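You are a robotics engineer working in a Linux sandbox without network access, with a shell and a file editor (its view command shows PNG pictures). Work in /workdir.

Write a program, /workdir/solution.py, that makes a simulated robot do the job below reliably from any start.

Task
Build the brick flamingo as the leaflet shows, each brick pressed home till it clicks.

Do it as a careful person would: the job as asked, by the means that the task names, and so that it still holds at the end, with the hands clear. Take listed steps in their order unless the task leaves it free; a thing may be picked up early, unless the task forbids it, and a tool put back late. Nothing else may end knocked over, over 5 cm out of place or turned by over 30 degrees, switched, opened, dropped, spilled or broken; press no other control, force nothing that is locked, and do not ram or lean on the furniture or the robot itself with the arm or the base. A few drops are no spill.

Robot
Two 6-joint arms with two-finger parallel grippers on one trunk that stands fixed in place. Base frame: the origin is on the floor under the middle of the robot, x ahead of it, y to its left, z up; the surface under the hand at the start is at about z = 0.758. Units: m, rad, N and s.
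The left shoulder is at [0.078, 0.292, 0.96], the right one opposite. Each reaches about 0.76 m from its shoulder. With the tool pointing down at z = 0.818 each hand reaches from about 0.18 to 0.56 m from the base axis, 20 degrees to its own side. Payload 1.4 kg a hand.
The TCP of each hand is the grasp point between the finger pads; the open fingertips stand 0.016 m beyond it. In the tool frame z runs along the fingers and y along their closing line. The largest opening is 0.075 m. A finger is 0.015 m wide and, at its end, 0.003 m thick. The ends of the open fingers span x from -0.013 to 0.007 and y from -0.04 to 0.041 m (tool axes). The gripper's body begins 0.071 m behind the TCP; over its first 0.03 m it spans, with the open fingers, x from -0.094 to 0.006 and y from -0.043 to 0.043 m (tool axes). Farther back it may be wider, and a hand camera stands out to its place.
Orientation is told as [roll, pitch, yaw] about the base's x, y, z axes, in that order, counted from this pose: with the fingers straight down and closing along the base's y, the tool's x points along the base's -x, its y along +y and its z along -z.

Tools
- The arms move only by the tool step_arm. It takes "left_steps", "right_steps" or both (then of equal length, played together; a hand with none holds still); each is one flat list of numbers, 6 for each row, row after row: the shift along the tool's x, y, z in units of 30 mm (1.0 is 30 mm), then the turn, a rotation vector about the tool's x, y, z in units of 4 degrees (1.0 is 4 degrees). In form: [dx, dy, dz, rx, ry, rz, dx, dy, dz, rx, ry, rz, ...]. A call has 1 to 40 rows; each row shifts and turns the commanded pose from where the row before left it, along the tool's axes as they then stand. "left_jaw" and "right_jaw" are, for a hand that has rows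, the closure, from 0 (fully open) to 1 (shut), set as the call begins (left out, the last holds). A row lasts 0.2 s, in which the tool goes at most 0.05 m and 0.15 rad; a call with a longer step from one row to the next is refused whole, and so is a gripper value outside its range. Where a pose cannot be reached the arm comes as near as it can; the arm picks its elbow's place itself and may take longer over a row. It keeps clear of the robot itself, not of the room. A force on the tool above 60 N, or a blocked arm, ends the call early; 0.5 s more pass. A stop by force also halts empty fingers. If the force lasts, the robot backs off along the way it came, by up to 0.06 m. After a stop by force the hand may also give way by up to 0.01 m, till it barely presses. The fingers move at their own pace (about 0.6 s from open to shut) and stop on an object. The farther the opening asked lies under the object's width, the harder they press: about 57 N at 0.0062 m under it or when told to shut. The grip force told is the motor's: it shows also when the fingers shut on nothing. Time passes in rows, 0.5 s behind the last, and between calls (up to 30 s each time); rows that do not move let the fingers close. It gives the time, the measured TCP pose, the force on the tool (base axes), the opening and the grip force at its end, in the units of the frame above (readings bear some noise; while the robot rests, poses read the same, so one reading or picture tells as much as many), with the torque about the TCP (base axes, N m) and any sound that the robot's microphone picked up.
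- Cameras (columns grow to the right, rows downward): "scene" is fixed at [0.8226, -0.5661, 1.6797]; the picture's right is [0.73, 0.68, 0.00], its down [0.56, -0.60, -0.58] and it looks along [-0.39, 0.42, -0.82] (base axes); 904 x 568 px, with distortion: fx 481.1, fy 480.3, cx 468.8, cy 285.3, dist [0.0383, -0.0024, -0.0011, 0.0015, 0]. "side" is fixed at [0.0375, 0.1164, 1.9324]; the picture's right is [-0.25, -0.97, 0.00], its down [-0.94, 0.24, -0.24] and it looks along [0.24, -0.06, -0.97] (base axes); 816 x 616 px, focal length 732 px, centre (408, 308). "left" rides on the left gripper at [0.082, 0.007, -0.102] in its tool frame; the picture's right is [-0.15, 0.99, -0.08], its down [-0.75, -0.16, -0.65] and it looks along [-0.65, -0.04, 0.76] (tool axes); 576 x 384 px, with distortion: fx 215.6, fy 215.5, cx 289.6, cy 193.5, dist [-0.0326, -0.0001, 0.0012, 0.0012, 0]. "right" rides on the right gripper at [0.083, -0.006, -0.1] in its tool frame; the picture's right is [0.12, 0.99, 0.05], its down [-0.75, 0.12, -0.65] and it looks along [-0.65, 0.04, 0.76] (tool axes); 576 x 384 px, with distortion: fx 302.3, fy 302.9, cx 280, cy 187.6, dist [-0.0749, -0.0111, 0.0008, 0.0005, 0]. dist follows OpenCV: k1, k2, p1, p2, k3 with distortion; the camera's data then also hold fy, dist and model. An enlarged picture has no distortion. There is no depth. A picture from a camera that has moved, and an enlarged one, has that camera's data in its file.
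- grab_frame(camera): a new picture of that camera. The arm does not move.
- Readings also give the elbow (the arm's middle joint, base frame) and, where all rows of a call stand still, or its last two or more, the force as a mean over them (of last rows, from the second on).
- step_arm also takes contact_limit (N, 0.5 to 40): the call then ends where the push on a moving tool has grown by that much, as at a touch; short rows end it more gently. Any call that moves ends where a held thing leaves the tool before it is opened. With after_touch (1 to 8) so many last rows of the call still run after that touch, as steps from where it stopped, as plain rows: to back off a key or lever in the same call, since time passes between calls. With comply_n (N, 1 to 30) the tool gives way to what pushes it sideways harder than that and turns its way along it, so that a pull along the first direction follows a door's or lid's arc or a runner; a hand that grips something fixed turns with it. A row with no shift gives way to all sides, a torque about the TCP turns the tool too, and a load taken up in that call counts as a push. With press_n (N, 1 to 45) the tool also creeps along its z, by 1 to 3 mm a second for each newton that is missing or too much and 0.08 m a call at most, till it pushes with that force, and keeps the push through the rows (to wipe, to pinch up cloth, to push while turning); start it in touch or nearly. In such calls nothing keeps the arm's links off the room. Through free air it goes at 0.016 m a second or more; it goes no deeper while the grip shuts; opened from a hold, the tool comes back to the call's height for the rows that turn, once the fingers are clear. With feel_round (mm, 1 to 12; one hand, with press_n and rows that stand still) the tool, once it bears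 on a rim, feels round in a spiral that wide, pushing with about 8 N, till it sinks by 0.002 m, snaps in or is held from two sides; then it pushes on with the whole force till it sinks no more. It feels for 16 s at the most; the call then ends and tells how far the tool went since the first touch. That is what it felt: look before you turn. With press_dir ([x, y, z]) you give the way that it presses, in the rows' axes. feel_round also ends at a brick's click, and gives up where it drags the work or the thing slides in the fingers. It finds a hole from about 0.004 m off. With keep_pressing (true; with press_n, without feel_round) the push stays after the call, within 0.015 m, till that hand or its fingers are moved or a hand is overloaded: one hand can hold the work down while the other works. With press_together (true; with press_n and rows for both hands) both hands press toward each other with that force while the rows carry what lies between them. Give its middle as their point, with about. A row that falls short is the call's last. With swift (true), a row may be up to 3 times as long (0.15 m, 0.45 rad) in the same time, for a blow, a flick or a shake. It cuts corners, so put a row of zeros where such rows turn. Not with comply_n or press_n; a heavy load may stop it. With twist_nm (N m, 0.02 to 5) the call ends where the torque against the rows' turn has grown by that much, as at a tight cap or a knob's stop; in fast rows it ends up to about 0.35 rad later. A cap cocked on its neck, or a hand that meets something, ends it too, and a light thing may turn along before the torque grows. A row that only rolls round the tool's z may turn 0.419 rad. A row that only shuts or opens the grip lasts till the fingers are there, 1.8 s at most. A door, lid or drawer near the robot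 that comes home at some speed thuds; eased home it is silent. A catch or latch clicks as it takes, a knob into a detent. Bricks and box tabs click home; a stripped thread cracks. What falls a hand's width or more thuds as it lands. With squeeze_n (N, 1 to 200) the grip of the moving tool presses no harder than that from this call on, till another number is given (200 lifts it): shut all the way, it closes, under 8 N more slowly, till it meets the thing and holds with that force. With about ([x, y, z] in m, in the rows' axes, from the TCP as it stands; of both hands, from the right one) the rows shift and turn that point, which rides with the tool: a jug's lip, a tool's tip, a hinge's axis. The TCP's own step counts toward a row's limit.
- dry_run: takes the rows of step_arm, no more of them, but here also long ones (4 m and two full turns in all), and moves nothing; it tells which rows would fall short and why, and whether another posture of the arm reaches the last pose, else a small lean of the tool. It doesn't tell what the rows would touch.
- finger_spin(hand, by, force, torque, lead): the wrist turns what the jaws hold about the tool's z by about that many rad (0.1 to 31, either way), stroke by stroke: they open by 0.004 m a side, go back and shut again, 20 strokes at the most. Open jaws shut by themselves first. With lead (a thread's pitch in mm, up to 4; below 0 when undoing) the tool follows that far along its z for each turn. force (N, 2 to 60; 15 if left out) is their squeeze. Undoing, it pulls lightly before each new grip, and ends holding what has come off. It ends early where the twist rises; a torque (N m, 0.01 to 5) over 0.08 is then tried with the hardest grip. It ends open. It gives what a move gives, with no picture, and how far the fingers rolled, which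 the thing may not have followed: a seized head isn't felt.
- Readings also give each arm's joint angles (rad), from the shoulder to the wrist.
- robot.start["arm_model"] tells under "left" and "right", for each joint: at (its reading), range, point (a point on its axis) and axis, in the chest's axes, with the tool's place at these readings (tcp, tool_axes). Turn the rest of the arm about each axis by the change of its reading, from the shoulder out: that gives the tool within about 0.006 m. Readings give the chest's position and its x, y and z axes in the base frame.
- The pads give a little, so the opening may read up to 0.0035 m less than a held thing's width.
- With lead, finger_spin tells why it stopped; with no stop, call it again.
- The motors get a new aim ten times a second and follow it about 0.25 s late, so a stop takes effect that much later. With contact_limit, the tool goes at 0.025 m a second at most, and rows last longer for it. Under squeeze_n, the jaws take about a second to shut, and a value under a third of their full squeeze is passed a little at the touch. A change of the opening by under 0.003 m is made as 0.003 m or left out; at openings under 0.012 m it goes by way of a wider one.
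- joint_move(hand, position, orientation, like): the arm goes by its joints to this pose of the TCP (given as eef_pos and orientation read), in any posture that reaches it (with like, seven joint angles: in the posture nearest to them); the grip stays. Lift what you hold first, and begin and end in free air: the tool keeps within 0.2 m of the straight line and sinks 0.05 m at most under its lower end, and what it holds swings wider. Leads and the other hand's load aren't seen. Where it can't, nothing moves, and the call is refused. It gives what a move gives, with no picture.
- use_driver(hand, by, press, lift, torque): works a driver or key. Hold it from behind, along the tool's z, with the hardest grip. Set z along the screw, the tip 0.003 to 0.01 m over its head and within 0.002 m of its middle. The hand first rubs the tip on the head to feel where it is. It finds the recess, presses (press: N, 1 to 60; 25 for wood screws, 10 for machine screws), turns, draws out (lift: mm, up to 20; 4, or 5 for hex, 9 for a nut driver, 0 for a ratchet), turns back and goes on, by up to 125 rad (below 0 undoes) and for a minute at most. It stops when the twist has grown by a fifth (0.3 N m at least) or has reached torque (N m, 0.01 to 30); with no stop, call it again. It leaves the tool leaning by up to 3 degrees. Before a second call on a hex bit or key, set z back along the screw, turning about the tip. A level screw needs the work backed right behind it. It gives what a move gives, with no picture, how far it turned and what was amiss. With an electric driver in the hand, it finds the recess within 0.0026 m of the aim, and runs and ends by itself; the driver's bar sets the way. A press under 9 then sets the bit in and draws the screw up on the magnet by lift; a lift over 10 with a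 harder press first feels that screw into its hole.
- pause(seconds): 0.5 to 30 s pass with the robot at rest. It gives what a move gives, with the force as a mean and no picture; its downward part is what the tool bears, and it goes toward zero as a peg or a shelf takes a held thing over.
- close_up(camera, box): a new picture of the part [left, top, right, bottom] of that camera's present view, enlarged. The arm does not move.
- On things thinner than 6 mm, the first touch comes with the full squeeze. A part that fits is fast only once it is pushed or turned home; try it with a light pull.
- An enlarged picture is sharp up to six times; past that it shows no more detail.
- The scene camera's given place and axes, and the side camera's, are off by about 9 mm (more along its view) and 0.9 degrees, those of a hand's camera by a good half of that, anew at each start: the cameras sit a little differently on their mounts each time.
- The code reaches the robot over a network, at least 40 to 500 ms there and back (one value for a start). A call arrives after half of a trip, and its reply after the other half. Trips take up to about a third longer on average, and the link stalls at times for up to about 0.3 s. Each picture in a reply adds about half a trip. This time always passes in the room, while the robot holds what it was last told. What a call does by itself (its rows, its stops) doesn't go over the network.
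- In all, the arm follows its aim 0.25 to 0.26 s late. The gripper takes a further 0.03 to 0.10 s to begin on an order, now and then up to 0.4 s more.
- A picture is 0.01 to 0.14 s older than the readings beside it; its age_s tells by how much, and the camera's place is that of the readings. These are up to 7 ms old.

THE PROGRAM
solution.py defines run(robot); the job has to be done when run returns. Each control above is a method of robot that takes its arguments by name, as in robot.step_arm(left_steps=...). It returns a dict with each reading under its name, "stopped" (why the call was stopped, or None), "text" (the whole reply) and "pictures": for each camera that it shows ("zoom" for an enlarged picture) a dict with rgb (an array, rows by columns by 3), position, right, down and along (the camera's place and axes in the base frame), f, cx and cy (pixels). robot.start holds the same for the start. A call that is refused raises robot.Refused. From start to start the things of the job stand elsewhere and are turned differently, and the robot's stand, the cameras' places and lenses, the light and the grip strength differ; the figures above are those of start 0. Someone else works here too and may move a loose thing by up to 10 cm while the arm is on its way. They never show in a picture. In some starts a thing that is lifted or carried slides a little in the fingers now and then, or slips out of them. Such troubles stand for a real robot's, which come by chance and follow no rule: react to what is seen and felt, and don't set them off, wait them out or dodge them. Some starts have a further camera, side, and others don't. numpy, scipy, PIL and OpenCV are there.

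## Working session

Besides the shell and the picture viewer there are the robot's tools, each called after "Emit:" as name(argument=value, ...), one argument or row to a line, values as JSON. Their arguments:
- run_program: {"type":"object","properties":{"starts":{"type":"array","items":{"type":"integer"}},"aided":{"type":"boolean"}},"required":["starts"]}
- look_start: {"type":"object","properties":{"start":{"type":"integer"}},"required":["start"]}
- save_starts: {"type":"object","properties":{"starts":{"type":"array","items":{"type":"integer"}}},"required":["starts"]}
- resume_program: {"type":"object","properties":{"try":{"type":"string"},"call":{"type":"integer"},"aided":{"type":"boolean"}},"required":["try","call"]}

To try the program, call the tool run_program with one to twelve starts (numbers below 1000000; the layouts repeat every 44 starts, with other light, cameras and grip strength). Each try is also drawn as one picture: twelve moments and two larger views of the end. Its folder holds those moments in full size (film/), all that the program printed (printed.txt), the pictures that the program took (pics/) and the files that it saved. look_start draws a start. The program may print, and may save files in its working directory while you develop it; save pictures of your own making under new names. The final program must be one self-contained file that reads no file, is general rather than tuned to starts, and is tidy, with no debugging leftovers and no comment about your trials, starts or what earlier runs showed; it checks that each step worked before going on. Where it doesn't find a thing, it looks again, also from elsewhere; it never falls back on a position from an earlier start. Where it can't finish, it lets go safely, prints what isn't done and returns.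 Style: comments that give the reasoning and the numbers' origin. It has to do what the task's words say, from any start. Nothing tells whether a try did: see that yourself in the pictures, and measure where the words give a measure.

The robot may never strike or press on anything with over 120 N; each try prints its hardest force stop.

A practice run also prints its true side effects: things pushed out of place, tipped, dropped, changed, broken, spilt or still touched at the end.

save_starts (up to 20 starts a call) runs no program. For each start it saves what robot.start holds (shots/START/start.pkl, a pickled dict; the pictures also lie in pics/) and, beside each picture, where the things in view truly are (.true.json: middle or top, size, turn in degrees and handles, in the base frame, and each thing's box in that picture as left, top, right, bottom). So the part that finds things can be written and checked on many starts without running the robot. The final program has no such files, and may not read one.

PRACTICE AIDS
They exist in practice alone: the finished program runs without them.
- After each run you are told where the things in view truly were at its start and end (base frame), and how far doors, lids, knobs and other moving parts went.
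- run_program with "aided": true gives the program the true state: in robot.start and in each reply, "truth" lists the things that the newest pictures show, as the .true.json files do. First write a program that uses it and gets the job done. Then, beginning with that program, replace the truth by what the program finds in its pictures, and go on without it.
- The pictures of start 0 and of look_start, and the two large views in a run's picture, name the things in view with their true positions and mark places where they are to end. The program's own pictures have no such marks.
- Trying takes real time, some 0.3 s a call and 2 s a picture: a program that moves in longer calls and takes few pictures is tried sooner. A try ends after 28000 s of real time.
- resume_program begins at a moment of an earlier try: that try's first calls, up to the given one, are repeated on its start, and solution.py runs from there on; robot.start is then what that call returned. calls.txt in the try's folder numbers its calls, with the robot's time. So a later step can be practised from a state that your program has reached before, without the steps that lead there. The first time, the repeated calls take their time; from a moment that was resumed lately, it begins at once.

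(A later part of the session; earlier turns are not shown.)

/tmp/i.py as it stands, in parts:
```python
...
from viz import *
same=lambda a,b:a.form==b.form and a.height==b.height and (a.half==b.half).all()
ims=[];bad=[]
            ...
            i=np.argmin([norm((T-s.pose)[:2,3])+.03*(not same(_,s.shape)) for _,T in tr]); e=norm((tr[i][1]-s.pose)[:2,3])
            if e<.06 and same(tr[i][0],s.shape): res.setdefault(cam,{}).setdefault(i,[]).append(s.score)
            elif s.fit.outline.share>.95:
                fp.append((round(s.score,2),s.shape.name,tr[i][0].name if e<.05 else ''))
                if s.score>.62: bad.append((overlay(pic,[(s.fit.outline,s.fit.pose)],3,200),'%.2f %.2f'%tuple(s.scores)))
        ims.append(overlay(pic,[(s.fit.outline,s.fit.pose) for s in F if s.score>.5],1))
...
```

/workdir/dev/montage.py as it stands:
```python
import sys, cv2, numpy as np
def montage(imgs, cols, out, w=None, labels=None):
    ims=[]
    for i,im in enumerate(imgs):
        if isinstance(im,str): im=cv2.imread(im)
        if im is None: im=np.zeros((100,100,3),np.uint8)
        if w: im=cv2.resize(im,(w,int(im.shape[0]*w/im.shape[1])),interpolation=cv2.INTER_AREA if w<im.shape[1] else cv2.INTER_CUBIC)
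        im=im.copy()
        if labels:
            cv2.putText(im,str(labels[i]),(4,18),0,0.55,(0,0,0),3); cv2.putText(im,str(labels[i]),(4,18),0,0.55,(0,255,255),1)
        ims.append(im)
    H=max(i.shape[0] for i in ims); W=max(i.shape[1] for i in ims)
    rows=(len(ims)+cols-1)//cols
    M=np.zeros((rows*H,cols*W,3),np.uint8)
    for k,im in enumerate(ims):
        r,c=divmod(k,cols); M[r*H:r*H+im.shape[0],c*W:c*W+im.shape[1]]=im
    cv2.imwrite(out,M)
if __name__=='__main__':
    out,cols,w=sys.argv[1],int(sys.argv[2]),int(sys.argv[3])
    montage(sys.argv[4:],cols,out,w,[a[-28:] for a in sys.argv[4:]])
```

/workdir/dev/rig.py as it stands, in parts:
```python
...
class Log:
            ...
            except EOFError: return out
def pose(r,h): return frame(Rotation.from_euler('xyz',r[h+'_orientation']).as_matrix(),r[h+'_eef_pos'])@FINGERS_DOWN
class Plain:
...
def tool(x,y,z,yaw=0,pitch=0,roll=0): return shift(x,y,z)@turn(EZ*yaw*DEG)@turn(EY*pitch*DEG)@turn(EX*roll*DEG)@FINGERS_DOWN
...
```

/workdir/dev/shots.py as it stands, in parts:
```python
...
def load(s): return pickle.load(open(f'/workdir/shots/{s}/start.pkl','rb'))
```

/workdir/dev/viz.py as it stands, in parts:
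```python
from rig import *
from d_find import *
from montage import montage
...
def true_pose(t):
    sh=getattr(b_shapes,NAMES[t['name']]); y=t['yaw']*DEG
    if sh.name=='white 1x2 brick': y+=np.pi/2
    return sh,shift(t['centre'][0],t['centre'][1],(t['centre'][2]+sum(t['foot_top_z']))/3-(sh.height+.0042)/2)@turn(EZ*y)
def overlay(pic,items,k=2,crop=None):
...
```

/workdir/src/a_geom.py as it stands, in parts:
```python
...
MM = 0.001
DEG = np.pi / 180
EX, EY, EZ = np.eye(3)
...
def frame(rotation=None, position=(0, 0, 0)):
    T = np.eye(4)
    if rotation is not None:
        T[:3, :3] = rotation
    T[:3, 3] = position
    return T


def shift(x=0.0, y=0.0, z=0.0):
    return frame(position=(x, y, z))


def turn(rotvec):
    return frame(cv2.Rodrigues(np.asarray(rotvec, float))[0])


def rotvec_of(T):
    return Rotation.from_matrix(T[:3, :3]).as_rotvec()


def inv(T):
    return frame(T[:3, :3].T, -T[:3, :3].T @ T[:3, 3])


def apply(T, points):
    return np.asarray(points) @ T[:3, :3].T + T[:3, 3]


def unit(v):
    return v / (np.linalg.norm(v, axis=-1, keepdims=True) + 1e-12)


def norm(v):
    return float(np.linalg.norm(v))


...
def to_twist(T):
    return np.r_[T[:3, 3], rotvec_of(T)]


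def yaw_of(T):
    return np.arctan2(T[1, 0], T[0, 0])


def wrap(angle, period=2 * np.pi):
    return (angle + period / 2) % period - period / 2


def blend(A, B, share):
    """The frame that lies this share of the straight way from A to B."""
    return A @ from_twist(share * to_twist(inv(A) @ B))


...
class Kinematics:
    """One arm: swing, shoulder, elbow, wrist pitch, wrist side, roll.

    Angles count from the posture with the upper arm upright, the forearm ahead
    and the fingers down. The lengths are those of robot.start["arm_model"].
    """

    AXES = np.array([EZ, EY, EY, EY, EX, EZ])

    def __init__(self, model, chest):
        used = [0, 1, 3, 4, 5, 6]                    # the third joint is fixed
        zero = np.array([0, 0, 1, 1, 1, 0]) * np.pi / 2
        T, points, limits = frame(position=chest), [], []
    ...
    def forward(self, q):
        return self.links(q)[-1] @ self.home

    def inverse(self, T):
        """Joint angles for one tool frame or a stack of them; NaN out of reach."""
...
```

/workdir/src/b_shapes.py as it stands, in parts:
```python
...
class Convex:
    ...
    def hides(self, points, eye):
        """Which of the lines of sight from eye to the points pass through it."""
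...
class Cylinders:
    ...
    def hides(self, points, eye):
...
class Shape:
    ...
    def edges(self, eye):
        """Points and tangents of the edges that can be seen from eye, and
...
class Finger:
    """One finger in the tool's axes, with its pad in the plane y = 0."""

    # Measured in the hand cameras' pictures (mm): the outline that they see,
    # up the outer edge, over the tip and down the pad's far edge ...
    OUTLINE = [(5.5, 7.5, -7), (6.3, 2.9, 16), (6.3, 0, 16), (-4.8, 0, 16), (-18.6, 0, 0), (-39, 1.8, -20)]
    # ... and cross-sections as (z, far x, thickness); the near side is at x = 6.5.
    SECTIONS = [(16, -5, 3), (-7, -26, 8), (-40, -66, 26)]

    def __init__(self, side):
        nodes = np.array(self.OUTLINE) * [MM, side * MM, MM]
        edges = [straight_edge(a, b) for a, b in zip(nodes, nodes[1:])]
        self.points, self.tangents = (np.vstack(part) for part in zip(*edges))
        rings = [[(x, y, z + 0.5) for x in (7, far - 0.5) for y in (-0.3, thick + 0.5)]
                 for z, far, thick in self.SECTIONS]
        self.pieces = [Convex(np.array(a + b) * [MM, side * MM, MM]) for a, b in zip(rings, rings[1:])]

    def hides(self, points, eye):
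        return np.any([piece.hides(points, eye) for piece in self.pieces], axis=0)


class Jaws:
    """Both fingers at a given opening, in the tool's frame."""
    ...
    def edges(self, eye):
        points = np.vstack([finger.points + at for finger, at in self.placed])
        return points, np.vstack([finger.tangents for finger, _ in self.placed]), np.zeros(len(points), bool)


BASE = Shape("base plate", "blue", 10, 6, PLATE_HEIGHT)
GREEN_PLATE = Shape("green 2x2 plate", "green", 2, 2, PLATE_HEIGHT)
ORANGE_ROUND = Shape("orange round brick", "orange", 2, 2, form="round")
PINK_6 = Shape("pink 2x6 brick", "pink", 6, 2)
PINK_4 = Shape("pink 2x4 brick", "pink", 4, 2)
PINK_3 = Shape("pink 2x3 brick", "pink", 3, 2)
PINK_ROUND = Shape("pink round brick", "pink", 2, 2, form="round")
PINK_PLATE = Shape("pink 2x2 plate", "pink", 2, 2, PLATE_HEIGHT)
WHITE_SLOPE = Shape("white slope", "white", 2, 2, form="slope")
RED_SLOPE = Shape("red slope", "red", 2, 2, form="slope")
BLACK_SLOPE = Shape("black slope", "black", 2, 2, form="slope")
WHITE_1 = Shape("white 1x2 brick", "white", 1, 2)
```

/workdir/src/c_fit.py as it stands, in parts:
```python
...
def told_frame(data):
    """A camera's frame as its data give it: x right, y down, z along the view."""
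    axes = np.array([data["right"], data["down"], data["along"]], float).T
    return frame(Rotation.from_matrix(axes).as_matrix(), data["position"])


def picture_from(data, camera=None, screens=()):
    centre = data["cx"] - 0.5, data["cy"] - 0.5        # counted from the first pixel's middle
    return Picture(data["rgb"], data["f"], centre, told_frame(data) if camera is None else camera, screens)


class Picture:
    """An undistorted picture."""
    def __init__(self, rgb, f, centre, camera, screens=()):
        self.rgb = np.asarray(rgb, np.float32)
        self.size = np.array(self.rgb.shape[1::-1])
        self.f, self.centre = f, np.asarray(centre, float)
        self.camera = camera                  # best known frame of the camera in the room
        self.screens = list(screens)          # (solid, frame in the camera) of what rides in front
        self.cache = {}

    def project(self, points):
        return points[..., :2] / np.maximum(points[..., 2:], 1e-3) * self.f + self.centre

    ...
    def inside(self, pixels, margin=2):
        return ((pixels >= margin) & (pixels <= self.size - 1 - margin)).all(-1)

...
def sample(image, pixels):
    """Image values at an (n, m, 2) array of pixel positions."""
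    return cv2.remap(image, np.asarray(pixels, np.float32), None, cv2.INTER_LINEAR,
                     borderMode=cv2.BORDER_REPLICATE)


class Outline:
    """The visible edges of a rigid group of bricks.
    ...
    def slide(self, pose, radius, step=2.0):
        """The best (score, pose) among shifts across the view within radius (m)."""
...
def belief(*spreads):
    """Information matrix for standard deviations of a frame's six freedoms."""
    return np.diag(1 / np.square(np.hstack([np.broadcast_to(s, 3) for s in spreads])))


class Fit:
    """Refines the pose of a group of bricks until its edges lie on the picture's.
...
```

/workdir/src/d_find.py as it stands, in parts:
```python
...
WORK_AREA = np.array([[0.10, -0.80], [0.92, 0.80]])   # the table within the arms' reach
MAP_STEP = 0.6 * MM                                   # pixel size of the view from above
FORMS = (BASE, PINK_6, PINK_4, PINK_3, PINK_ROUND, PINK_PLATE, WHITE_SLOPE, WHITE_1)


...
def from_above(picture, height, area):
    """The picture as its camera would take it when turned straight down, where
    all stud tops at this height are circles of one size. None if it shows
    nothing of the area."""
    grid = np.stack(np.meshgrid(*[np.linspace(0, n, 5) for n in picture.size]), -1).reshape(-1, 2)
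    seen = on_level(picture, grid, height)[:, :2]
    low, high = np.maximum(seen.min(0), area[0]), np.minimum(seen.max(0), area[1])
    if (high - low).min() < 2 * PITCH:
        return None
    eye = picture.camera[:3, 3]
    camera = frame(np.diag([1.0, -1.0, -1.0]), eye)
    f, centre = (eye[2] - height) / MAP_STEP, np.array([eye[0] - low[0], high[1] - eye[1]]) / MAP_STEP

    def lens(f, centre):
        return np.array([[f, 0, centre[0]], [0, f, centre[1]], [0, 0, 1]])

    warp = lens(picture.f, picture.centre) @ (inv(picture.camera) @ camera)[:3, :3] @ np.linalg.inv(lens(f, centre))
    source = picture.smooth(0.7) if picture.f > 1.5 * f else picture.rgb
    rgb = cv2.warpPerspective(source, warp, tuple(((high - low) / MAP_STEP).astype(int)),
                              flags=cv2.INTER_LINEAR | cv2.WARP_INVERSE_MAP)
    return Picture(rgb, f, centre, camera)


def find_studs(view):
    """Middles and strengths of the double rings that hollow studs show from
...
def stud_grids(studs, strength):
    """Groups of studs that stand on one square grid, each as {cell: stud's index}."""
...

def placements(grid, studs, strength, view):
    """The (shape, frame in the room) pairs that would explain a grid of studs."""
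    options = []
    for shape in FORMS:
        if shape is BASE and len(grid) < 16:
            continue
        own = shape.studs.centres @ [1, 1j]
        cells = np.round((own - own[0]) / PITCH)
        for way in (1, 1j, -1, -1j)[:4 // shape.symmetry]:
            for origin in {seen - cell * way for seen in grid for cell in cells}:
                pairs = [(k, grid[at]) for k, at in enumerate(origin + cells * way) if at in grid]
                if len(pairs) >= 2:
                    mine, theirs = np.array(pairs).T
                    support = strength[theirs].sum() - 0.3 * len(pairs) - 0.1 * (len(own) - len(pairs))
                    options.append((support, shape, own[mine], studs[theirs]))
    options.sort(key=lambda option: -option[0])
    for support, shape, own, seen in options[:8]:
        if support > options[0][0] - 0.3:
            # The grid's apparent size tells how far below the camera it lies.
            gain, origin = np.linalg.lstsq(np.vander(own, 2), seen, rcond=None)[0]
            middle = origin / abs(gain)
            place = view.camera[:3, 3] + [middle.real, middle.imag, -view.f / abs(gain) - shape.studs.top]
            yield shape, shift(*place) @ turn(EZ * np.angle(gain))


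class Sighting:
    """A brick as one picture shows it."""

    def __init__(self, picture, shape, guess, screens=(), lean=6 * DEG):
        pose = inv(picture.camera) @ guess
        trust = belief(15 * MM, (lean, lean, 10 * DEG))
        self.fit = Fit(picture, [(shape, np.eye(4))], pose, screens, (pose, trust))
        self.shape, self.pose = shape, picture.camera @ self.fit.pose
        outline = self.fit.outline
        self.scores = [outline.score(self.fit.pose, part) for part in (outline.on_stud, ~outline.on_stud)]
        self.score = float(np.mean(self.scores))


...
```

View /workdir/view/m2.png

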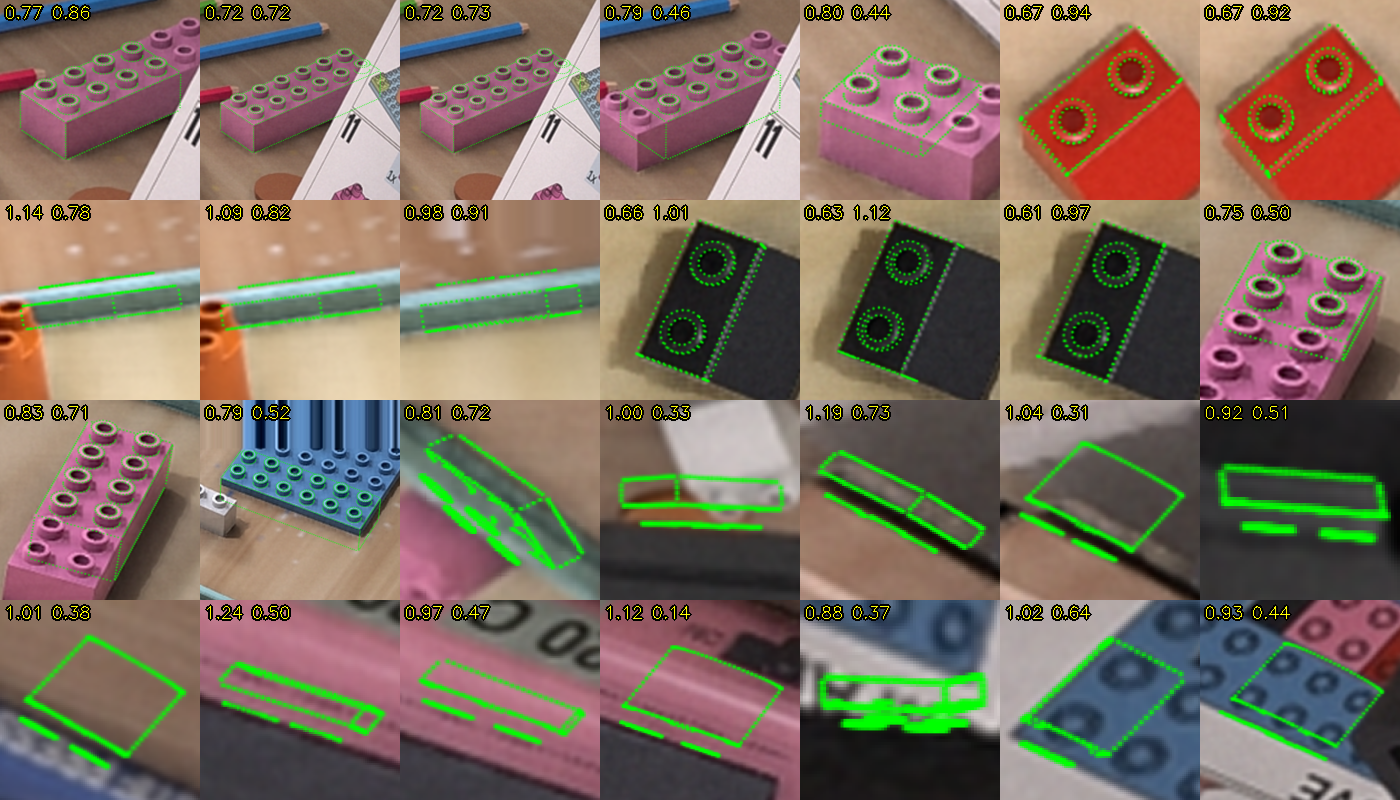

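```bash
cd /workdir && python - <<'EOF'
p='src/d_find.py'; s=open(p).read()
a=s.index("class Sighting"); 
s=s[:a]+'''def tilt_of(T):
    return float(np.arccos(np.clip(T[2, 2], -1, 1)))


def colour_of(picture, shape, pose):
    """Name of the colour inside a shape's outline (pose: in the camera frame)."""
    mix = np.random.default_rng(0).dirichlet(np.full(len(shape.corners), 3 / len(shape.corners)), 150)
    points = apply(pose, mix @ shape.corners)
    seen = picture.inside(picture.project(points))
    for solid, T in picture.screens:
        seen &= ~solid.hides(apply(inv(T), points), inv(T)[:3, 3])
    if not seen.any():
        return None
    return np.median(sample(picture.rgb, picture.project(points[None, seen]))[0], 0)


class Sighting:
    """A brick as one picture shows it."""

    def __init__(self, picture, shape, guess, screens=(), lean=6 * DEG):
        pose = inv(picture.camera) @ guess
        trust = belief(15 * MM, (lean, lean, 10 * DEG))
        self.fit = fit = Fit(picture, [(shape, np.eye(4))], pose, screens, (pose, trust))
        self.shape, self.pose = shape, picture.camera @ fit.pose
        self.colour = colour_of(picture, shape, fit.pose)
        self.score = min(fit.outline.score(fit.pose, part) for part in (fit.outline.on_stud, ~fit.outline.on_stud))
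        # Summed over the edges, so that a whole brick beats a part of itself.
        self.evidence = (fit.score - 0.4) * len(fit.outline)
        # Seen edge-on, any long line would pass for a row of studs.
        self.good = self.score > 0.5 and norm(rotvec_of(inv(pose) @ fit.pose)) < 30 * DEG


def recognise(picture, table, area=WORK_AREA):
    """All bricks that lie studs up in a picture, best first."""
    view = from_above(picture, table + 22 * MM, area)
    if view is None:
        return []
    studs, strength = find_studs(view)
    found = []
    for grid in stud_grids(studs, strength):
        ranked = []
        for shape, guess in placements(grid, studs, strength, view):
            # From afar the grid's size says little; the table's height says more.
            eye, ray = picture.camera[:3, 3], guess[:3, 3] - picture.camera[:3, 3]
            height = np.clip(guess[2, 3], table - 8 * MM, table + 12 * MM)
            if abs(height - guess[2, 3]) < 0.1 * abs(ray[2]) and unit(ray)[2] < -0.4:
                guess[:3, 3] = eye + ray * (height - eye[2]) / ray[2]
                pose = inv(picture.camera) @ guess
                score, pose = Outline(picture, [(shape, np.eye(4))], pose, most=400).slide(pose, 1 * MM, 1.5)
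                ranked.append((score, shape, picture.camera @ pose))
        ranked.sort(key=lambda option: -option[0])
        tried = [Sighting(picture, shape, guess) for score, shape, guess in ranked[:4]
                 if score > max(0.2, 0.6 * ranked[0][0])]
        if any(sighting.good for sighting in tried):
            found.append(max(tried, key=lambda sighting: sighting.good * sighting.evidence))
    return sorted(found, key=lambda sighting: -sighting.evidence)
'''
open(p,'w').write(s)
p='/tmp/i.py'; s=open(p).read()
s=s.replace(".append(s.score)",".append(s.score); cols.append((tr[i][0].colour,s.colour,np.median(pic.rgb[::8,::8].reshape(-1,3),0),np.percentile(pic.rgb[::8,::8].mean(2),80),cam))").replace("ims=[];","cols=[];ims=[];").replace("s.score>.62","s.score>.0")
s+='''
pickle.dump(cols,open('/tmp/cols.pkl','wb'))
for c in sorted({c[0] for c in cols}):
    v=np.array([x[1] for x in cols if x[0]==c]); b=np.array([x[3] for x in cols if x[0]==c]); hsv=cv2.cvtColor(np.float32(v[None]/255),cv2.COLOR_RGB2HSV)[0]
    P=[0,5,50,95,100]; print(c,len(v),'hue',np.percentile(wrap(hsv[:,0]-60,360)+60,P).round(),'sat',np.percentile(hsv[:,1],P),'val',np.percentile(hsv[:,2]*255,P).round(),'rel',np.percentile(v.mean(1)/b,P))
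'''
open(p,'w').write(s)
EOF
python /tmp/i.py 009_start6 009_start8 009_start15 009_start24 007_start9 007_start25 006_start0 006_start11
```

```text
Traceback (most recent call last):
  File "/tmp/i.py", line 16, in <module>
    if s.score>.0: bad.append((overlay(pic,[(s.fit.outline,s.fit.pose)],3,200),'%.2f %.2f'%tuple(s.scores)))
                                                                                                 ^^^^^^^^
AttributeError: 'Sighting' object has no attribute 'scores'. Did you mean: 'score'?
```

```bash
cd /workdir && sed -i "s/tuple(s.scores)/(s.score,s.fit.score)/" /tmp/i.py && python /tmp/i.py 009_start6 009_start8 009_start15 009_start24 007_start9 007_start25 006_start0 006_start11
```

```text
009_start6 19 pics 0.7578121988396895
scene [0.79, 0, 0.78, 0, 0.79, 0.63, 0, 0.85, 0, 0.69, 0, 0.81, 0.82, 0, 0.78, 0.85]
side [0.88, 0.86, 0.88, 0.85, 0.79, 0.82, 0.88, 0.65, 0.83, 0.89, 0.83, 0.85, 0.88, 0.76, 0.74, 0.76]
[(0.72, 'pink 2x6 brick', ''), (0.72, 'pink 2x6 brick', ''), (0.72, 'pink 2x6 brick', ''), (0.55, 'pink 2x2 plate', '')]
009_start8 19 pics 0.5542847482781661
scene [0.87, 0.9, 0.8, 0.83, 0.79, 0, 0.82, 0.79, 0.77, 0.75, 0.8, 0.85, 0.82, 0.83, 0.81, 0.81]
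side [0.85, 0.77, 0.8, 0.81, 0.76, 0.64, 0.78, 0.81, 0.73, 0.83, 0.62, 0.8, 0.74, 0.71, 0.57, 0.82]
[]
009_start15 15 pics 0.8643240610758464
scene [0.87, 0.85, 0.84, 0.78, 0.77, 0.63, 0.75, 0.79, 0.84, 0.77, 0.65, 0.72, 0.84, 0.83, 0.78, 0.85]
side [0.88, 0.81, 0.91, 0.89, 0.82, 0.82, 0.78, 0.84, 0.78, 0.83, 0.79, 0.8, 0.82, 0.81, 0.67, 0.85]
[(0.91, 'pink 2x2 plate', ''), (0.82, 'pink 2x2 plate', ''), (0.78, 'pink 2x2 plate', ''), (0.66, 'white 1x2 brick', 'black slope'), (0.5, 'pink 2x2 plate', '')]
009_start24 16 pics 0.8429803550243378
scene [0.9, 0.88, 0.79, 0.85, 0.88, 0.9, 0.85, 0.93, 0.86, 0.88, 0.78, 0.83, 0.89, 0.86, 0.82, 0.85]
side [0.9, 0.74, 0.75, 0.81, 0, 0, 0.72, 0, 0.59, 0.84, 0, 0, 0, 0, 0.52, 0]
[(0.71, 'pink 2x4 brick', 'pink 2x6 brick'), (0.52, 'pink 2x6 brick', 'base plate'), (0.5, 'pink 2x2 plate', '')]
007_start9 24 pics 0.4560958246390025
hand [0.61, 0.98, 0.92, 0.78, 0.93, 0.62, 0.9, 0.89, 0, 0.92, 0.87, 0.9, 0.94, 0.88, 0.66, 0.94]
[(0.74, 'pink 2x2 plate', ''), (0.56, 'pink round brick', ''), (0.56, 'pink 2x3 brick', 'pink 2x4 brick'), (0.53, 'pink round brick', '')]
007_start25 24 pics 0.39741672078768414
hand [0, 0.94, 0.88, 0, 0.96, 0.94, 0.95, 1.06, 0.82, 0.88, 0.85, 0, 0.83, 0.84, 0.58, 0.89]
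[(0.76, 'pink 2x2 plate', ''), (0.65, 'pink 2x2 plate', ''), (0.55, 'pink round brick', 'pink 2x4 brick'), (0.55, 'pink 2x2 plate', ''), (0.54, 'white 1x2 brick', 'white slope'), (0.54, 'white 1x2 brick', 'white slope')]
006_start0 71 pics 0.36995686947459905
hand [1.02, 0, 0.98, 0, 0, 0, 0, 0, 0, 0, 0, 0.89, 0, 0.76, 0.92, 0.7]
[(0.69, 'white 1x2 brick', 'black slope'), (0.59, 'pink 2x2 plate', ''), (0.52, 'white 1x2 brick', ''), (0.51, 'white slope', 'green 2x2 plate'), (0.51, 'white slope', ''), (0.51, 'white 1x2 brick', 'white slope')]
006_start11 71 pics 0.50735407144251
hand [0.88, 0.82, 0.59, 0, 0, 1.03, 0.52, 0, 0, 0.85, 0, 0.96, 0.51, 0, 0.94, 0]
[(0.81, 'white 1x2 brick', ''), (0.74, 'white 1x2 brick', 'pink 2x6 brick'), (0.7, 'pink 2x2 plate', ''), (0.67, 'pink 2x2 plate', ''), (0.65, 'white 1x2 brick', 'orange round brick'), (0.64, 'pink round brick', '')]
black 124 hue [-116. -106.    5.  219.  237.] sat [0.02 0.04 0.1  0.21 0.65] val [ 16.  27.  44.  90. 203.] rel [0.12 0.17 0.26 0.43 0.7 ]
blue 166 hue [199. 200. 207. 213. 217.] sat [0.38 0.44 0.49 0.52 0.54] val [ 88. 104. 160. 202. 230.] rel [0.42 0.49 0.68 0.91 0.99]
green 32 hue [ 70.  72.  76.  80. 156.] sat [0.17 0.53 0.71 0.83 0.83] val [ 84. 114. 144. 167. 168.] rel [0.37 0.48 0.63 0.7  0.7 ]
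orange 229 hue [-11.  15.  20.  24.  26.] sat [0.18 0.62 0.84 0.95 0.97] val [ 75. 140. 179. 233. 251.] rel [0.26 0.42 0.57 0.77 1.09]Traceback (most recent call last):
  File "/tmp/i.py", line 26, in <module>
    v=np.array([x[1] for x in cols if x[0]==c]); b=np.array([x[3] for x in cols if x[0]==c]); hsv=cv2.cvtColor(np.float32(v[None]/255),cv2.COLOR_RGB2HSV)[0]
ValueError: setting an array element with a sequence. The requested array has an inhomogeneous shape after 1 dimensions. The detected shape was (276,) + inhomogeneous part.
```

View /workdir/view/m2.png

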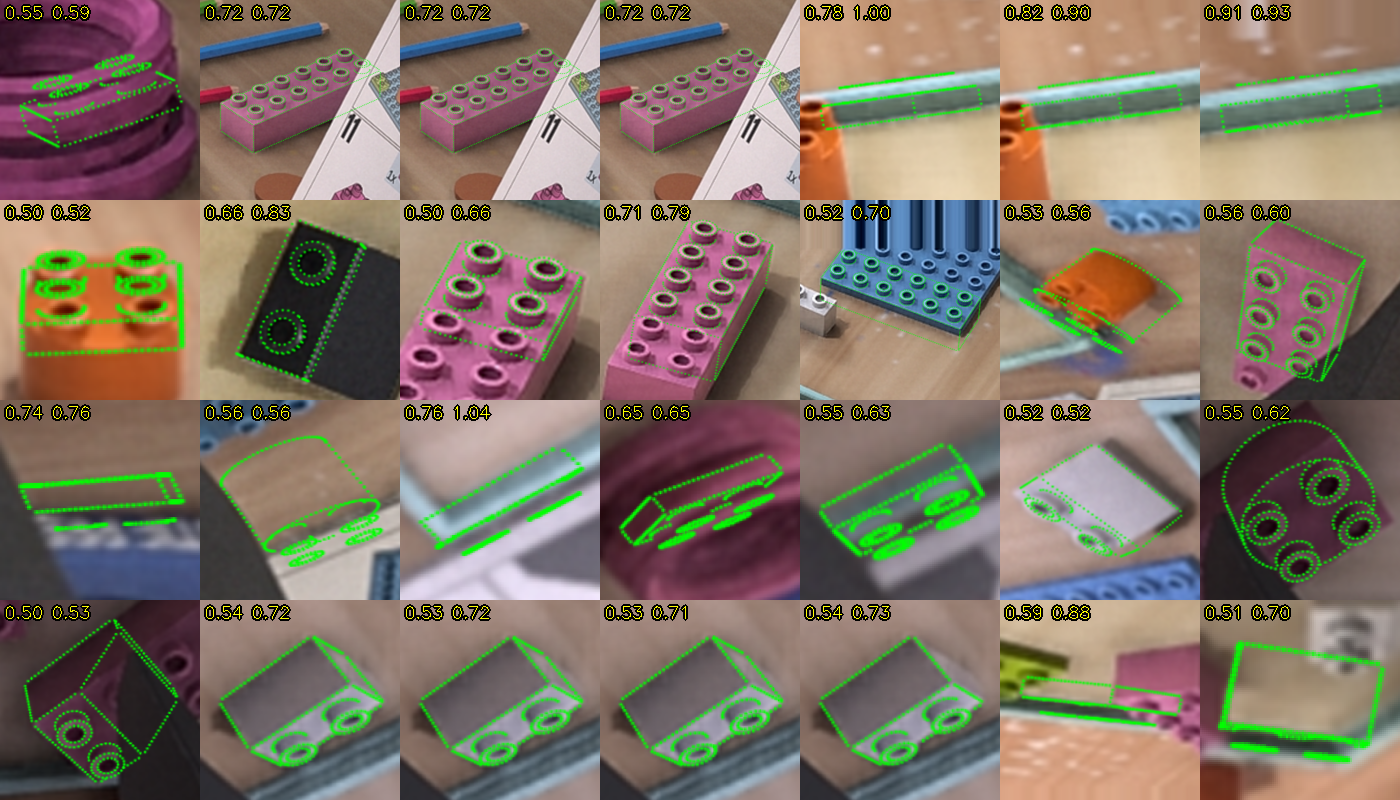

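```bash
cd /workdir && python - <<'EOF'
import sys; sys.path.insert(0,'dev')
from viz import *
cols=[x for x in pickle.load(open('/tmp/cols.pkl','rb')) if x[1] is not None]
for c in ('pink','red','white','black'):
    v=np.array([x[1] for x in cols if x[0]==c]); b=np.array([x[3] for x in cols if x[0]==c]); hsv=cv2.cvtColor(np.float32(v[None]/255),cv2.COLOR_RGB2HSV)[0]
    P=[0,5,15,50,85,95,100]; print(c,len(v),'hue',np.percentile(wrap(hsv[:,0]-60,360)+60,P).round(),'sat',np.percentile(hsv[:,1],P),'val',np.percentile(hsv[:,2]*255,P).round(),'rel',np.percentile(v.mean(1)/b,P))
EOF
```

```text
pink 275 hue [-49. -38. -33. -27. -22. -20.  25.] sat [0.24 0.35 0.39 0.46 0.49 0.5  0.55] val [ 81.  91. 113. 169. 202. 228. 238.] rel [0.38 0.44 0.5  0.77 0.92 1.02 1.14]
red 23 hue [-4. -4. -3.  0.  5.  5.  5.] sat [0.69 0.71 0.72 0.79 0.84 0.85 0.85] val [ 88.  88.  89. 151. 168. 198. 202.] rel [0.21 0.23 0.28 0.43 0.5  0.5  0.54]
white 57 hue [-115. -109.  -86.  -19.   20.   28.   32.] sat [0.02 0.03 0.03 0.06 0.15 0.16 0.17] val [ 67. 144. 165. 195. 238. 249. 249.] rel [0.59 0.77 0.84 1.11 1.32 1.4  1.45]
black 124 hue [-116. -106.  -91.    5.  209.  219.  237.] sat [0.02 0.04 0.06 0.1  0.19 0.21 0.65] val [ 16.  27.  35.  44.  82.  90. 203.] rel [0.12 0.17 0.19 0.26 0.37 0.43 0.7 ]
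```

```bash
cd /workdir && python - <<'EOF'
p='src/d_find.py'; s=open(p).read()
a=s.index("def colour_of"); b=s.index("class Sighting")
s=s[:a]+s[b:]
s=s.replace("        self.colour = colour_of(picture, shape, fit.pose)\n","")
s=s.replace("FORMS = (BASE, PINK_6, PINK_4, PINK_3, PINK_ROUND, PINK_PLATE, WHITE_SLOPE, WHITE_1)\n",'''
# Hue (degrees), saturation, and brightness against the picture's lighter parts.
# The ranges overlap on purpose: a colour only has to tell like shapes apart.
COLOURS = {"pink": ((-65, -8), (0.22, 0.68), (0, 9)), "red": ((-16, 13), (0.5, 1), (0, 9)),
           "orange": ((6, 42), (0.5, 1), (0, 9)), "green": ((50, 130), (0.3, 1), (0, 9)),
           "blue": ((180, 240), (0.22, 1), (0, 9)), "white": ((-120, 240), (0, 0.3), (0.58, 9)),
           "black": ((-120, 240), (0, 0.45), (0, 0.58))}
''')
s=s.replace('''def placements(''','''def colours_at(picture, pixels):
    """The colour names that suit these pixels, taken together."""
    rgb = np.median(sample(picture.rgb, pixels.reshape(1, -1, 2)), axis=1, keepdims=True)
    hue, saturation, _ = cv2.cvtColor(rgb / 255, cv2.COLOR_RGB2HSV)[0, 0]
    values = wrap(hue - 60, 360) + 60, saturation, rgb.mean() / picture.light
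    return {name for name, ranges in COLOURS.items()
            if all(low <= value <= high for value, (low, high) in zip(values, ranges))}


def placements(''')
s=s.replace('''    options = []
    for shape in FORMS:
        if shape is BASE and len(grid) < 16:''','''    around = studs[list(grid.values()), None] + 6 * MM / MAP_STEP * np.exp(0.4j * np.arange(16))
    colours = colours_at(view, np.stack([around.real, -around.imag], -1) + view.centre)
    options = []
    for shape in SHAPES:
        if shape.colour not in colours or (shape is BASE and len(grid) < 16):''')
s=s.replace("    return Picture(rgb, f, centre, camera)\n","    view = Picture(rgb, f, centre, camera)\n    view.light = picture.light\n    return view\n")
s=s.replace("self.good = self.score > 0.5 and norm(rotvec_of(inv(pose) @ fit.pose)) < 30 * DEG",
 "steep = unit(inv(fit.pose)[:3, 3] - shape.height * EZ)[2] > np.sin(24 * DEG)\n        self.good = bool(self.score > 0.5 and steep and fit.outline.share > 0.45)")
open(p,'w').write(s)
p='src/c_fit.py'; s=open(p).read()
s=s.replace("        self.cache = {}\n","        self.light = np.percentile(self.rgb[::8, ::8].mean(2), 80) + 1\n        self.cache = {}\n")
open(p,'w').write(s)
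open('src/b_shapes.py','a').write('''SHAPES = (BASE, GREEN_PLATE, ORANGE_ROUND, PINK_6, PINK_4, PINK_3, PINK_ROUND, PINK_PLATE,
          WHITE_SLOPE, RED_SLOPE, BLACK_SLOPE, WHITE_1)
''')
p='/tmp/i.py'; s=open(p).read()
s=s[:s.index("\npickle.dump(cols")].replace("; cols.append((tr[i][0].colour,s.colour,np.median(pic.rgb[::8,::8].reshape(-1,3),0),np.percentile(pic.rgb[::8,::8].mean(2),80),cam))","")
s=s.replace("same=lambda a,b:a.form==b.form and a.height==b.height and (a.half==b.half).all()","same=lambda a,b:a is b")
open(p,'w').write(s)
EOF
python /tmp/i.py 009_start6 009_start8 009_start15 009_start24 007_start9 007_start25; grep -E "dither|ramp" runs/006_start9/printed.txt | head -20
```

```text
009_start6 19 pics 0.6156889890369616
scene [0.79, 0, 0.78, 0, 0.79, 0.63, 0, 0.85, 0, 0.69, 0.78, 0.81, 0.82, 0, 0.65, 0.85]
side [0.88, 0.86, 0.88, 0.85, 0, 0.82, 0.88, 0.65, 0.83, 0.89, 0.83, 0.85, 0.88, 0.76, 0.74, 0.76]
[(0.72, 'pink 2x6 brick', ''), (0.72, 'pink 2x6 brick', ''), (0.72, 'pink 2x6 brick', ''), (0.72, 'pink 2x6 brick', '')]
009_start8 19 pics 0.434455859033685
scene [0.87, 0.9, 0.8, 0, 0.79, 0, 0.82, 0.79, 0.77, 0, 0.8, 0, 0.82, 0.83, 0.81, 0.81]
side [0.85, 0.77, 0.8, 0.81, 0.76, 0.64, 0.78, 0.81, 0.73, 0.83, 0.62, 0.8, 0.74, 0.76, 0.57, 0.82]
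[]
009_start15 15 pics 0.667095422744751
scene [0.87, 0.85, 0, 0.78, 0.77, 0.63, 0.75, 0.79, 0.84, 0.77, 0.65, 0.72, 0.84, 0.83, 0, 0.85]
side [0.88, 0.81, 0.91, 0.77, 0.82, 0.82, 0.78, 0.84, 0.78, 0.83, 0.79, 0.8, 0.82, 0.81, 0.67, 0.85]
[(0.78, 'white slope', 'black slope'), (0.73, 'white slope', 'black slope')]
009_start24 16 pics 0.6184400320053101
scene [0.9, 0.88, 0.79, 0.85, 0.88, 0.84, 0.85, 0.93, 0.86, 0.88, 0.78, 0.83, 0.89, 0.86, 0.82, 0.85]
side [0.9, 0.74, 0.75, 0.81, 0, 0, 0.72, 0, 0.59, 0.66, 0, 0, 0, 0, 0.52, 0]
[(0.71, 'pink 2x4 brick', 'pink 2x6 brick'), (0.64, 'pink 2x3 brick', 'pink 2x6 brick'), (0.5, 'pink 2x2 plate', '')]
007_start9 24 pics 0.3396797279516856
hand [0.61, 0.98, 0.92, 0.78, 0.93, 0.62, 0.9, 0.89, 0, 0.57, 0.87, 0.9, 0.94, 0.88, 0.66, 0.94]
[(0.56, 'pink 2x3 brick', 'pink 2x4 brick')]
007_start25 24 pics 0.2976510226726532
hand [0, 0.94, 0.88, 0, 0.96, 0.94, 0.95, 1.06, 0.73, 0.88, 0.85, 0, 0.83, 0.84, 0.58, 0.89]
[(0.82, 'black slope', 'white slope'), (0.55, 'pink round brick', 'pink 2x4 brick'), (0.54, 'white 1x2 brick', 'white slope'), (0.54, 'white 1x2 brick', 'white slope'), (0.53, 'white 1x2 brick', 'white slope'), (0.53, 'white 1x2 brick', 'white slope')]
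dither 0.02 0.7 1 7 [-1.48  1.45 -2.73  0.3   0.45  0.06] [ 1.13  5.62  3.73  0.16  0.14 -0.08] [0.5, 0.5, -0.9]
dither 0.02 0.7 1 7 [-0.99  0.78 -0.09 -0.03 -0.    0.02] [ 0.47 -4.46  7.08 -2.92 -0.36 -0.16] [-1.9, 0.0, 0.1]
dither 0.02 0.85 1 15 [-1.17  0.99 -0.08 -0.05  0.11 -0.  ] [ 1.36 -4.1   6.48 -1.06 -1.81 -1.26] [-0.6, 1.1, 0.0]
dither 0.02 0.85 1 15 [-1.44  1.31 -2.15  0.17  0.2   0.1 ] [ 0.75  0.6   8.46 -4.64  0.86  0.92] [-2.0, 0.0, -1.3]
dither 0.015 0.7 2 12 [-0.5   0.32 -1.27  0.07  0.13 -0.12] [ 0.05  1.92  2.54 -1.69 -0.38 -2.13] [-0.8, 0.6, 0.0]
dither 0.015 0.7 2 12 [-0.98  0.13  0.06 -0.2  -0.03 -0.21] [ 0.05 -5.33  7.73 -4.21 -3.04 -3.49] [-1.1, 0.6, 0.0]
ramp 0.03 [ -4.05 -11.29  14.7   -8.28  -4.72 -11.84] [-3.8, 2.2, -0.9]
ramp 0.015 [ 5.26  1.1   2.18 -0.48  2.04  2.62] [1.9, -0.5, 0.8]
ramp 0 [ 3.37 15.99 -6.45  5.32  6.31  4.95] [3.6, -1.8, -1.5]
ramp -0.015 [ 3.78 11.69  0.07 -1.32  5.05  9.2 ] [3.8, -2.1, -0.9]
ramp -0.03 [ 5.28 14.56 -7.64  6.09  2.95  6.9 ] [4.3, -1.7, 0.0]
ramp -0.025 [ 0.3  11.48 -1.65  0.78  1.01  1.48] [2.1, -1.1, -0.3]
ramp -0.02 [-0.64  6.37  3.1  -4.   -3.87 -2.57] [3.0, -1.6, -0.9]
ramp -0.015 [-4.64 -0.44 11.38 -7.36 -4.92 -7.08] [-0.6, 0.2, -1.0]
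ramp -0.01 [-5.61 -2.96 13.18 -9.1  -5.48 -7.58] [-1.7, 0.6, -0.2]
ramp -0.005 [ -5.21  -9.51  20.76 -14.62  -4.32  -4.21] [-2.1, 0.7, -0.7]
ramp 0 [ -4.37 -12.38  15.31  -7.28  -7.47  -8.63] [-3.5, 1.1, -1.0]
ramp 0.015 [ -3.68 -15.68  18.82 -12.34  -6.02  -5.93] [-4.1, 0.9, -0.7]
ramp 0.03 [ -4.02 -14.51  17.71 -10.79  -7.68 -11.59] [-2.7, 2.2, 0.0]
ramp 0 [ 4.12 11.08  1.07 -3.63  6.57  4.98] [3.9, -1.7, -0.5]
```

```bash
cd /workdir && cat > src/e_arm.py <<'EOF'
from d_find import *


# ----------------------------------------------------------------------------
# An arm with its hand camera
# ----------------------------------------------------------------------------

WIDEST = 75 * MM
ROW_UNITS = np.repeat([30 * MM, 4 * DEG], 3)
# How far each joint's command must lead before friction lets the joint follow (rad).
FRICTION = np.array([4.3, 13, 10, 7, 6, 8]) * 1e-3


def zoom_box(data, points, margin=1.1):
    """The part of a camera's view that shows these points (in the camera's frame)."""
    size = np.array(np.shape(data["rgb"])[1::-1], float)
    lens = np.array([[data["f"], 0, data["cx"]], [0, data.get("fy", data["f"]), data["cy"]], [0, 0, 1]])
    ahead = np.c_[np.clip(points[:, :2] / np.maximum(points[:, 2:], 1e-3), -1.4, 1.4), np.ones(len(points))]
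    pixels = cv2.projectPoints(ahead, np.zeros(3), np.zeros(3), lens,
                               np.array(data.get("dist", np.zeros(5)), float))[0][:, 0]
    low, high = np.clip(pixels.min(0), 0, size), np.clip(pixels.max(0), 0, size)
    half = size * np.clip(margin * ((high - low) / size).max(), 1 / 6, 1) / 2
    middle = np.clip((low + high) / 2, half, size - half)
    return [float(v) for v in np.r_[middle - half, middle + half]]


def ball(middle, radius):
    return middle + radius * np.vstack([np.eye(3), -np.eye(3)])


class Arm:
    """Poses are true ones: the readings corrected by the joints' zero errors."""

    def __init__(self, robot, hand):
        self.robot, self.hand, self.side = robot, hand, 1 if hand == "left" else -1
        self.kin = Kinematics(robot.start["arm_model"][hand], robot.start["chest position"])
        self.offsets = np.zeros(6)
        self.note(robot.start)
        self.aim = self.kin.forward(self.read)             # the commanded pose
        self.lens = robot.start["pictures"][hand]
        self.mount = inv(self.aim) @ told_frame(self.lens)
        self.mount_trust = belief(5 * MM, 0.5 * DEG)

    def note(self, reply):
        rotation = Rotation.from_euler("xyz", reply[self.hand + "_orientation"]).as_matrix()
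        # The pose is told in finer steps than the joint angles are.
        self.read = self.kin.inverse(frame(rotation, reply[self.hand + "_eef_pos"]) @ FINGERS_DOWN)
        self.gap = reply[self.hand + "_finger_gap"]
        self.force = np.array(reply.get(self.hand + "_mean force", reply[self.hand + "_wrist_force"]))
        self.reply = reply

    @property
    def joints(self):
        return self.read + self.offsets

    @property
    def pose(self):
        return self.kin.forward(self.joints)

    @property
    def camera(self):
        return self.pose @ self.mount

    def command(self, aims, gap=None, **options):
        """One step_arm call through these commanded poses."""
        rows = [to_twist(inv(a) @ b) / ROW_UNITS for a, b in zip([self.aim, *aims], aims)]
        options[self.hand + "_steps"] = [float(v) for v in np.ravel(rows)]
        if gap is not None:
            options[self.hand + "_jaw"] = float(np.clip(1 - gap / WIDEST, 0, 1))
        self.note(self.robot.step_arm(**options))
        self.aim = aims[-1]
        return self.reply

    def jump(self, joints):
        """Go straight to these joint angles. Unlike rows, which count from a
        commanded pose that contact may have shifted, this sets that pose anew."""
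        aim = self.kin.forward(joints - self.offsets)
        angles = Rotation.from_matrix((aim @ FINGERS_DOWN)[:3, :3]).as_euler("xyz")
        self.note(self.robot.joint_move(hand=self.hand, position=aim[:3, 3].tolist(), orientation=angles.tolist()))
        self.aim = aim

    def look(self, points, margin=1.1):
        """A hand-camera picture, enlarged round these points of the room."""
        box = zoom_box(self.lens, apply(inv(self.camera), points), margin)
        data = self.robot.close_up(camera=self.hand, box=box)["pictures"]["zoom"]
        return picture_from(data, self.camera, [(Jaws(self.gap), inv(self.mount))])

    def find_fingers(self):
        """Measure how the camera sits on the hand from the open fingers' outline."""
        parts = [(Jaws(self.gap), np.eye(4))]
        picture = self.look(apply(self.pose, parts[0][0].edges(None)[0]), 1.25)
        picture.screens = []
        told = inv(self.mount)
        guesses = [Outline(picture, parts, shift(z=depth) @ told).slide(shift(z=depth) @ told, 12 * MM, 3)
                   for depth in np.arange(-15, 16, 3) * MM]
        fit = Fit(picture, parts, max(guesses, key=lambda guess: guess[0])[1], prior=(told, self.mount_trust))
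        if fit.score > 0.6:
            self.mount, self.mount_trust = inv(fit.pose), belief(0.5 * MM, 0.3 * DEG)
        return fit
EOF
cat > src/f_calib.py <<'EOF'
from e_arm import *


def calibrate(views):
    """Find the joints' zero errors from views of the base plate, which lies
    level and still: (arm, joint readings, plate in the camera frame) each.
    Sets them in the arms and gives the plate's frame."""
    arms = list(dict.fromkeys(arm for arm, _, _ in views))
    arm, read, seen = views[-1]
    first = arm.kin.forward(read + arm.offsets) @ arm.mount @ seen
    usual = np.array([1, 1, 1, 3, 2, 2]) * DEG           # the wrist is off the most

    def plate_of(x):
        return shift(*x[:3]) @ turn(EZ * x[3])

    def misfit(x):
        offsets = dict(zip(arms, x[4:].reshape(-1, 6)))
        rows = [offset / usual for offset in offsets.values()]
        for arm, read, seen in views:
            off = inv(plate_of(x)) @ arm.kin.forward(read + offsets[arm]) @ arm.mount @ seen
            if off[0, 0] < 0:                            # the plate looks the same turned round
                off = off @ turn(EZ * np.pi)
            rows.append(to_twist(off) / np.repeat([1 * MM, 0.2 * DEG], 3))
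        return np.concatenate(rows)

    start = np.concatenate([first[:3, 3], [yaw_of(first)], *[arm.offsets for arm in arms]])
    result = optimize.least_squares(misfit, start, x_scale=0.01, loss="soft_l1", f_scale=2)
    for arm, offsets in zip(arms, result.x[4:].reshape(-1, 6)):
        arm.offsets = offsets
    return plate_of(result.x), result.fun.reshape(-1, 6)
EOF
sed -i 's/^from d_find import \*/from f_calib import */' dev/viz.py
cat > dev/exp.py <<'EOF'
"""experiment helpers"""
from viz import *
import os, re
OUT=None
def say(*a):
    global OUT
    if OUT is None: OUT=open('out.txt','w')
    print(*a,file=OUT,flush=True)
def line(A,B,step=.04,ang=.13):
    v=to_twist(inv(A)@B); n=int(max(1,np.ceil(norm(v[:3])/step),np.ceil(norm(v[3:])/ang)))
    return [blend(A,B,(i+1)/n) for i in range(n)]
def aim_for(arm,T): return arm.kin.forward(arm.kin.inverse(T)-arm.offsets)
def go(arm,T,step=.04,**k): return arm.command(line(arm.aim,aim_for(arm,T),step),**k)
def ok(arm,T):
    q=arm.kin.inverse(T)-arm.offsets
    return bool(np.all((q>arm.kin.limits[:,0]+.06)&(q<arm.kin.limits[:,1]-.06)) and q[2]>-1.15)
def park(arm): go(arm,tool(.25,arm.side*.5,.98,arm.side*30))
def mmdeg(T): return to_twist(T)/np.repeat([MM,DEG],3)
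def werr(A,B): return np.r_[(A-B)[:3,3]/MM,rotvec_of(A@inv(B))/DEG]
def setup(robot):
    arms={h:Arm(robot,h) for h in('left','right')}
    tr=[true_pose(t) for t in robot.start['truth']]; pl=tr[0][1]; table=pl[2,3]
    views=[]
    for A in arms.values():
        park(A); m=A.mount; f=A.find_fingers(); say(A.hand,'fingers',f.score,werr(A.mount,m))
    for A in arms.values():
        c=pl[:3,3]; az=np.arctan2(*(c-A.kin.base)[1::-1])/DEG
        for yaw,pitch,dist in((0,-20,.36),(50,-5,.3),(0,0,.22),(-60,-5,.25),(-80*A.side,0,.3)):
            T=tool(0,0,0,az+yaw,pitch); d=T[:3,:3]@unit(np.array([-.25,0,1])); T[:3,3]=c-d*dist-T[:3,:3]@A.mount[:3,3]
            if not ok(A,T): continue
            go(A,T); pic=A.look(apply(pl,BASE.corners),1.3)
            S=[s for s in recognise(pic,table,c[:2]+np.array([[-.13],[.13]])) if s.shape is BASE]
            say(A.hand,yaw,[round(s.score,2) for s in S])
            if S: views.append((A,A.read,Fit(pic,[(BASE,np.eye(4))],S[0].fit.pose,blur=2).pose))
        park(A)
    plate,r=calibrate(views); say(r,werr(plate,pl),[A.offsets/DEG for A in arms.values()])
    return arms,plate,tr
def settle(arm,T,n=4,tol=.5*MM):
    want=arm.kin.inverse(T)-arm.offsets
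    for i in range(n):
        e=want-arm.read; lead=arm.kin.inverse(arm.aim)-arm.read
        lead=np.where(np.abs(e)>np.array([.5,1.2,1.2,1.5,1.5,3])*1e-3,np.where(e*lead>0,np.sign(e)*np.maximum(np.abs(lead),.6*FRICTION),np.sign(e)*.6*FRICTION)+e,lead)
        arm.command([arm.kin.forward(arm.read+lead)])
        say('   settle',werr(arm.pose,T),(arm.read-want)*1000,(arm.kin.inverse(arm.aim)-arm.read)*1000)
        if norm((arm.pose-T)[:2,3])<tol and abs((arm.pose-T)[2,3])<2*tol: break
def upright(T): return shift(*T[:3,3])@turn(EZ*yaw_of(T))
def locate(pic,parts,guess,radius,screens=(),blur=3):
    pose=inv(pic.camera)@guess
    if radius: pose=Outline(pic,parts,pose,screens,most=700).slide(pose,radius)[1]
    f=Fit(pic,parts,pose,screens,blur=blur); return Fit(pic,parts,f.pose,screens,blur=1.5)
def short(r): return r['stopped'],[l for l in r['text'].split('\n') if not re.match('(left|right)_|chest|time_s',l)],{k:v for k,v in r.items() if not re.match('(left|right)_|chest|time_s|text|pictures|stopped|truth',k)}.keys()
def save_state(name,robot,arms,**k):
    pickle.dump((robot.start,{h:{a:b for a,b in A.__dict__.items() if a!='robot'} for h,A in arms.items()},k),open(f'/tmp/{name}.pkl','wb')); say('STATE',name,'after call',robot.n)
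def load_state(name,robot):
    st,d,k=pickle.load(open(f'/tmp/{name}.pkl','rb')); arms={}
    for h in d: A=arms[h]=Arm.__new__(Arm); A.__dict__.update(d[h]); A.robot=robot
    return arms,k
NP=[0]
def shot(pic,fits,tag=''):
    NP[0]+=1; cv2.imwrite(f'o{NP[0]:03d}_{tag}.jpg',overlay(pic,[(f.outline,f.pose) for f in fits],2))
def pick(A,shape,T,table,tip=5*MM,lean=0):
    """returns brick in tool"""
    az=np.arctan2(*(T[:3,3]-A.kin.base)[1::-1])
    G=lambda k:turn(EZ*k*np.pi/2)@shift(z=tip)@turn(EY*lean)@shift(z=.016)@FINGERS_DOWN
    ks=range(4) if shape.symmetry==4 else (0,2)
    best=lambda T:min((T@G(k) for k in ks),key=lambda g:abs(wrap(yaw_of(g)+np.pi-az)))
    g=best(T); go(A,shift(z=.12)@g,gap=.055); go(A,shift(z=.045)@g)
    pic=A.look(ball(T[:3,3],shape.reach+.02)); S=[s for s in recognise(pic,table) if s.shape is shape]
    say('brick',[(round(s.score,2),werr(s.pose,T)) for s in S]); B=upright(S[0].pose); g=best(B); shot(pic,[S[0].fit],'hover')
    go(A,shift(z=.003)@g,step=.015); say(' down',werr(A.pose,g)); settle(A,g)
    held=inv(A.pose)@B
    r=A.command([A.aim]*4,gap=0); say(' grip',A.gap,r[A.hand+'_gripper_force'],werr(A.pose,g),A.force)
    go(A,shift(z=.08)@g)
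    pic=A.look(ball(apply(A.pose@held,shape.middle),shape.reach+.008))
    f=locate(pic,[(shape,np.eye(4))],A.pose@held,4*MM); shot(pic,[f],'held')
    say(' held',f.score,mmdeg(inv(held)@A.mount@f.pose),'vs ideal',mmdeg(inv(B)@g@A.mount@f.pose),A.gap)
    return A.mount@f.pose
EOF
cat > solution.py <<'EOF'
import sys; sys.path.insert(0,'/workdir/dev')
from exp import *
def run(robot):
    robot=Log(robot)
    arms,plate,tr=setup(robot)
    save_state('s9a',robot,arms,plate=plate,tr=[(s.name,T) for s,T in tr])
    A=arms['left']
    held=pick(A,*tr[2],plate[2,3])
    save_state('s9b',robot,arms,plate=plate,tr=[(s.name,T) for s,T in tr],held=held)
EOF
```

```text
(no output)
```

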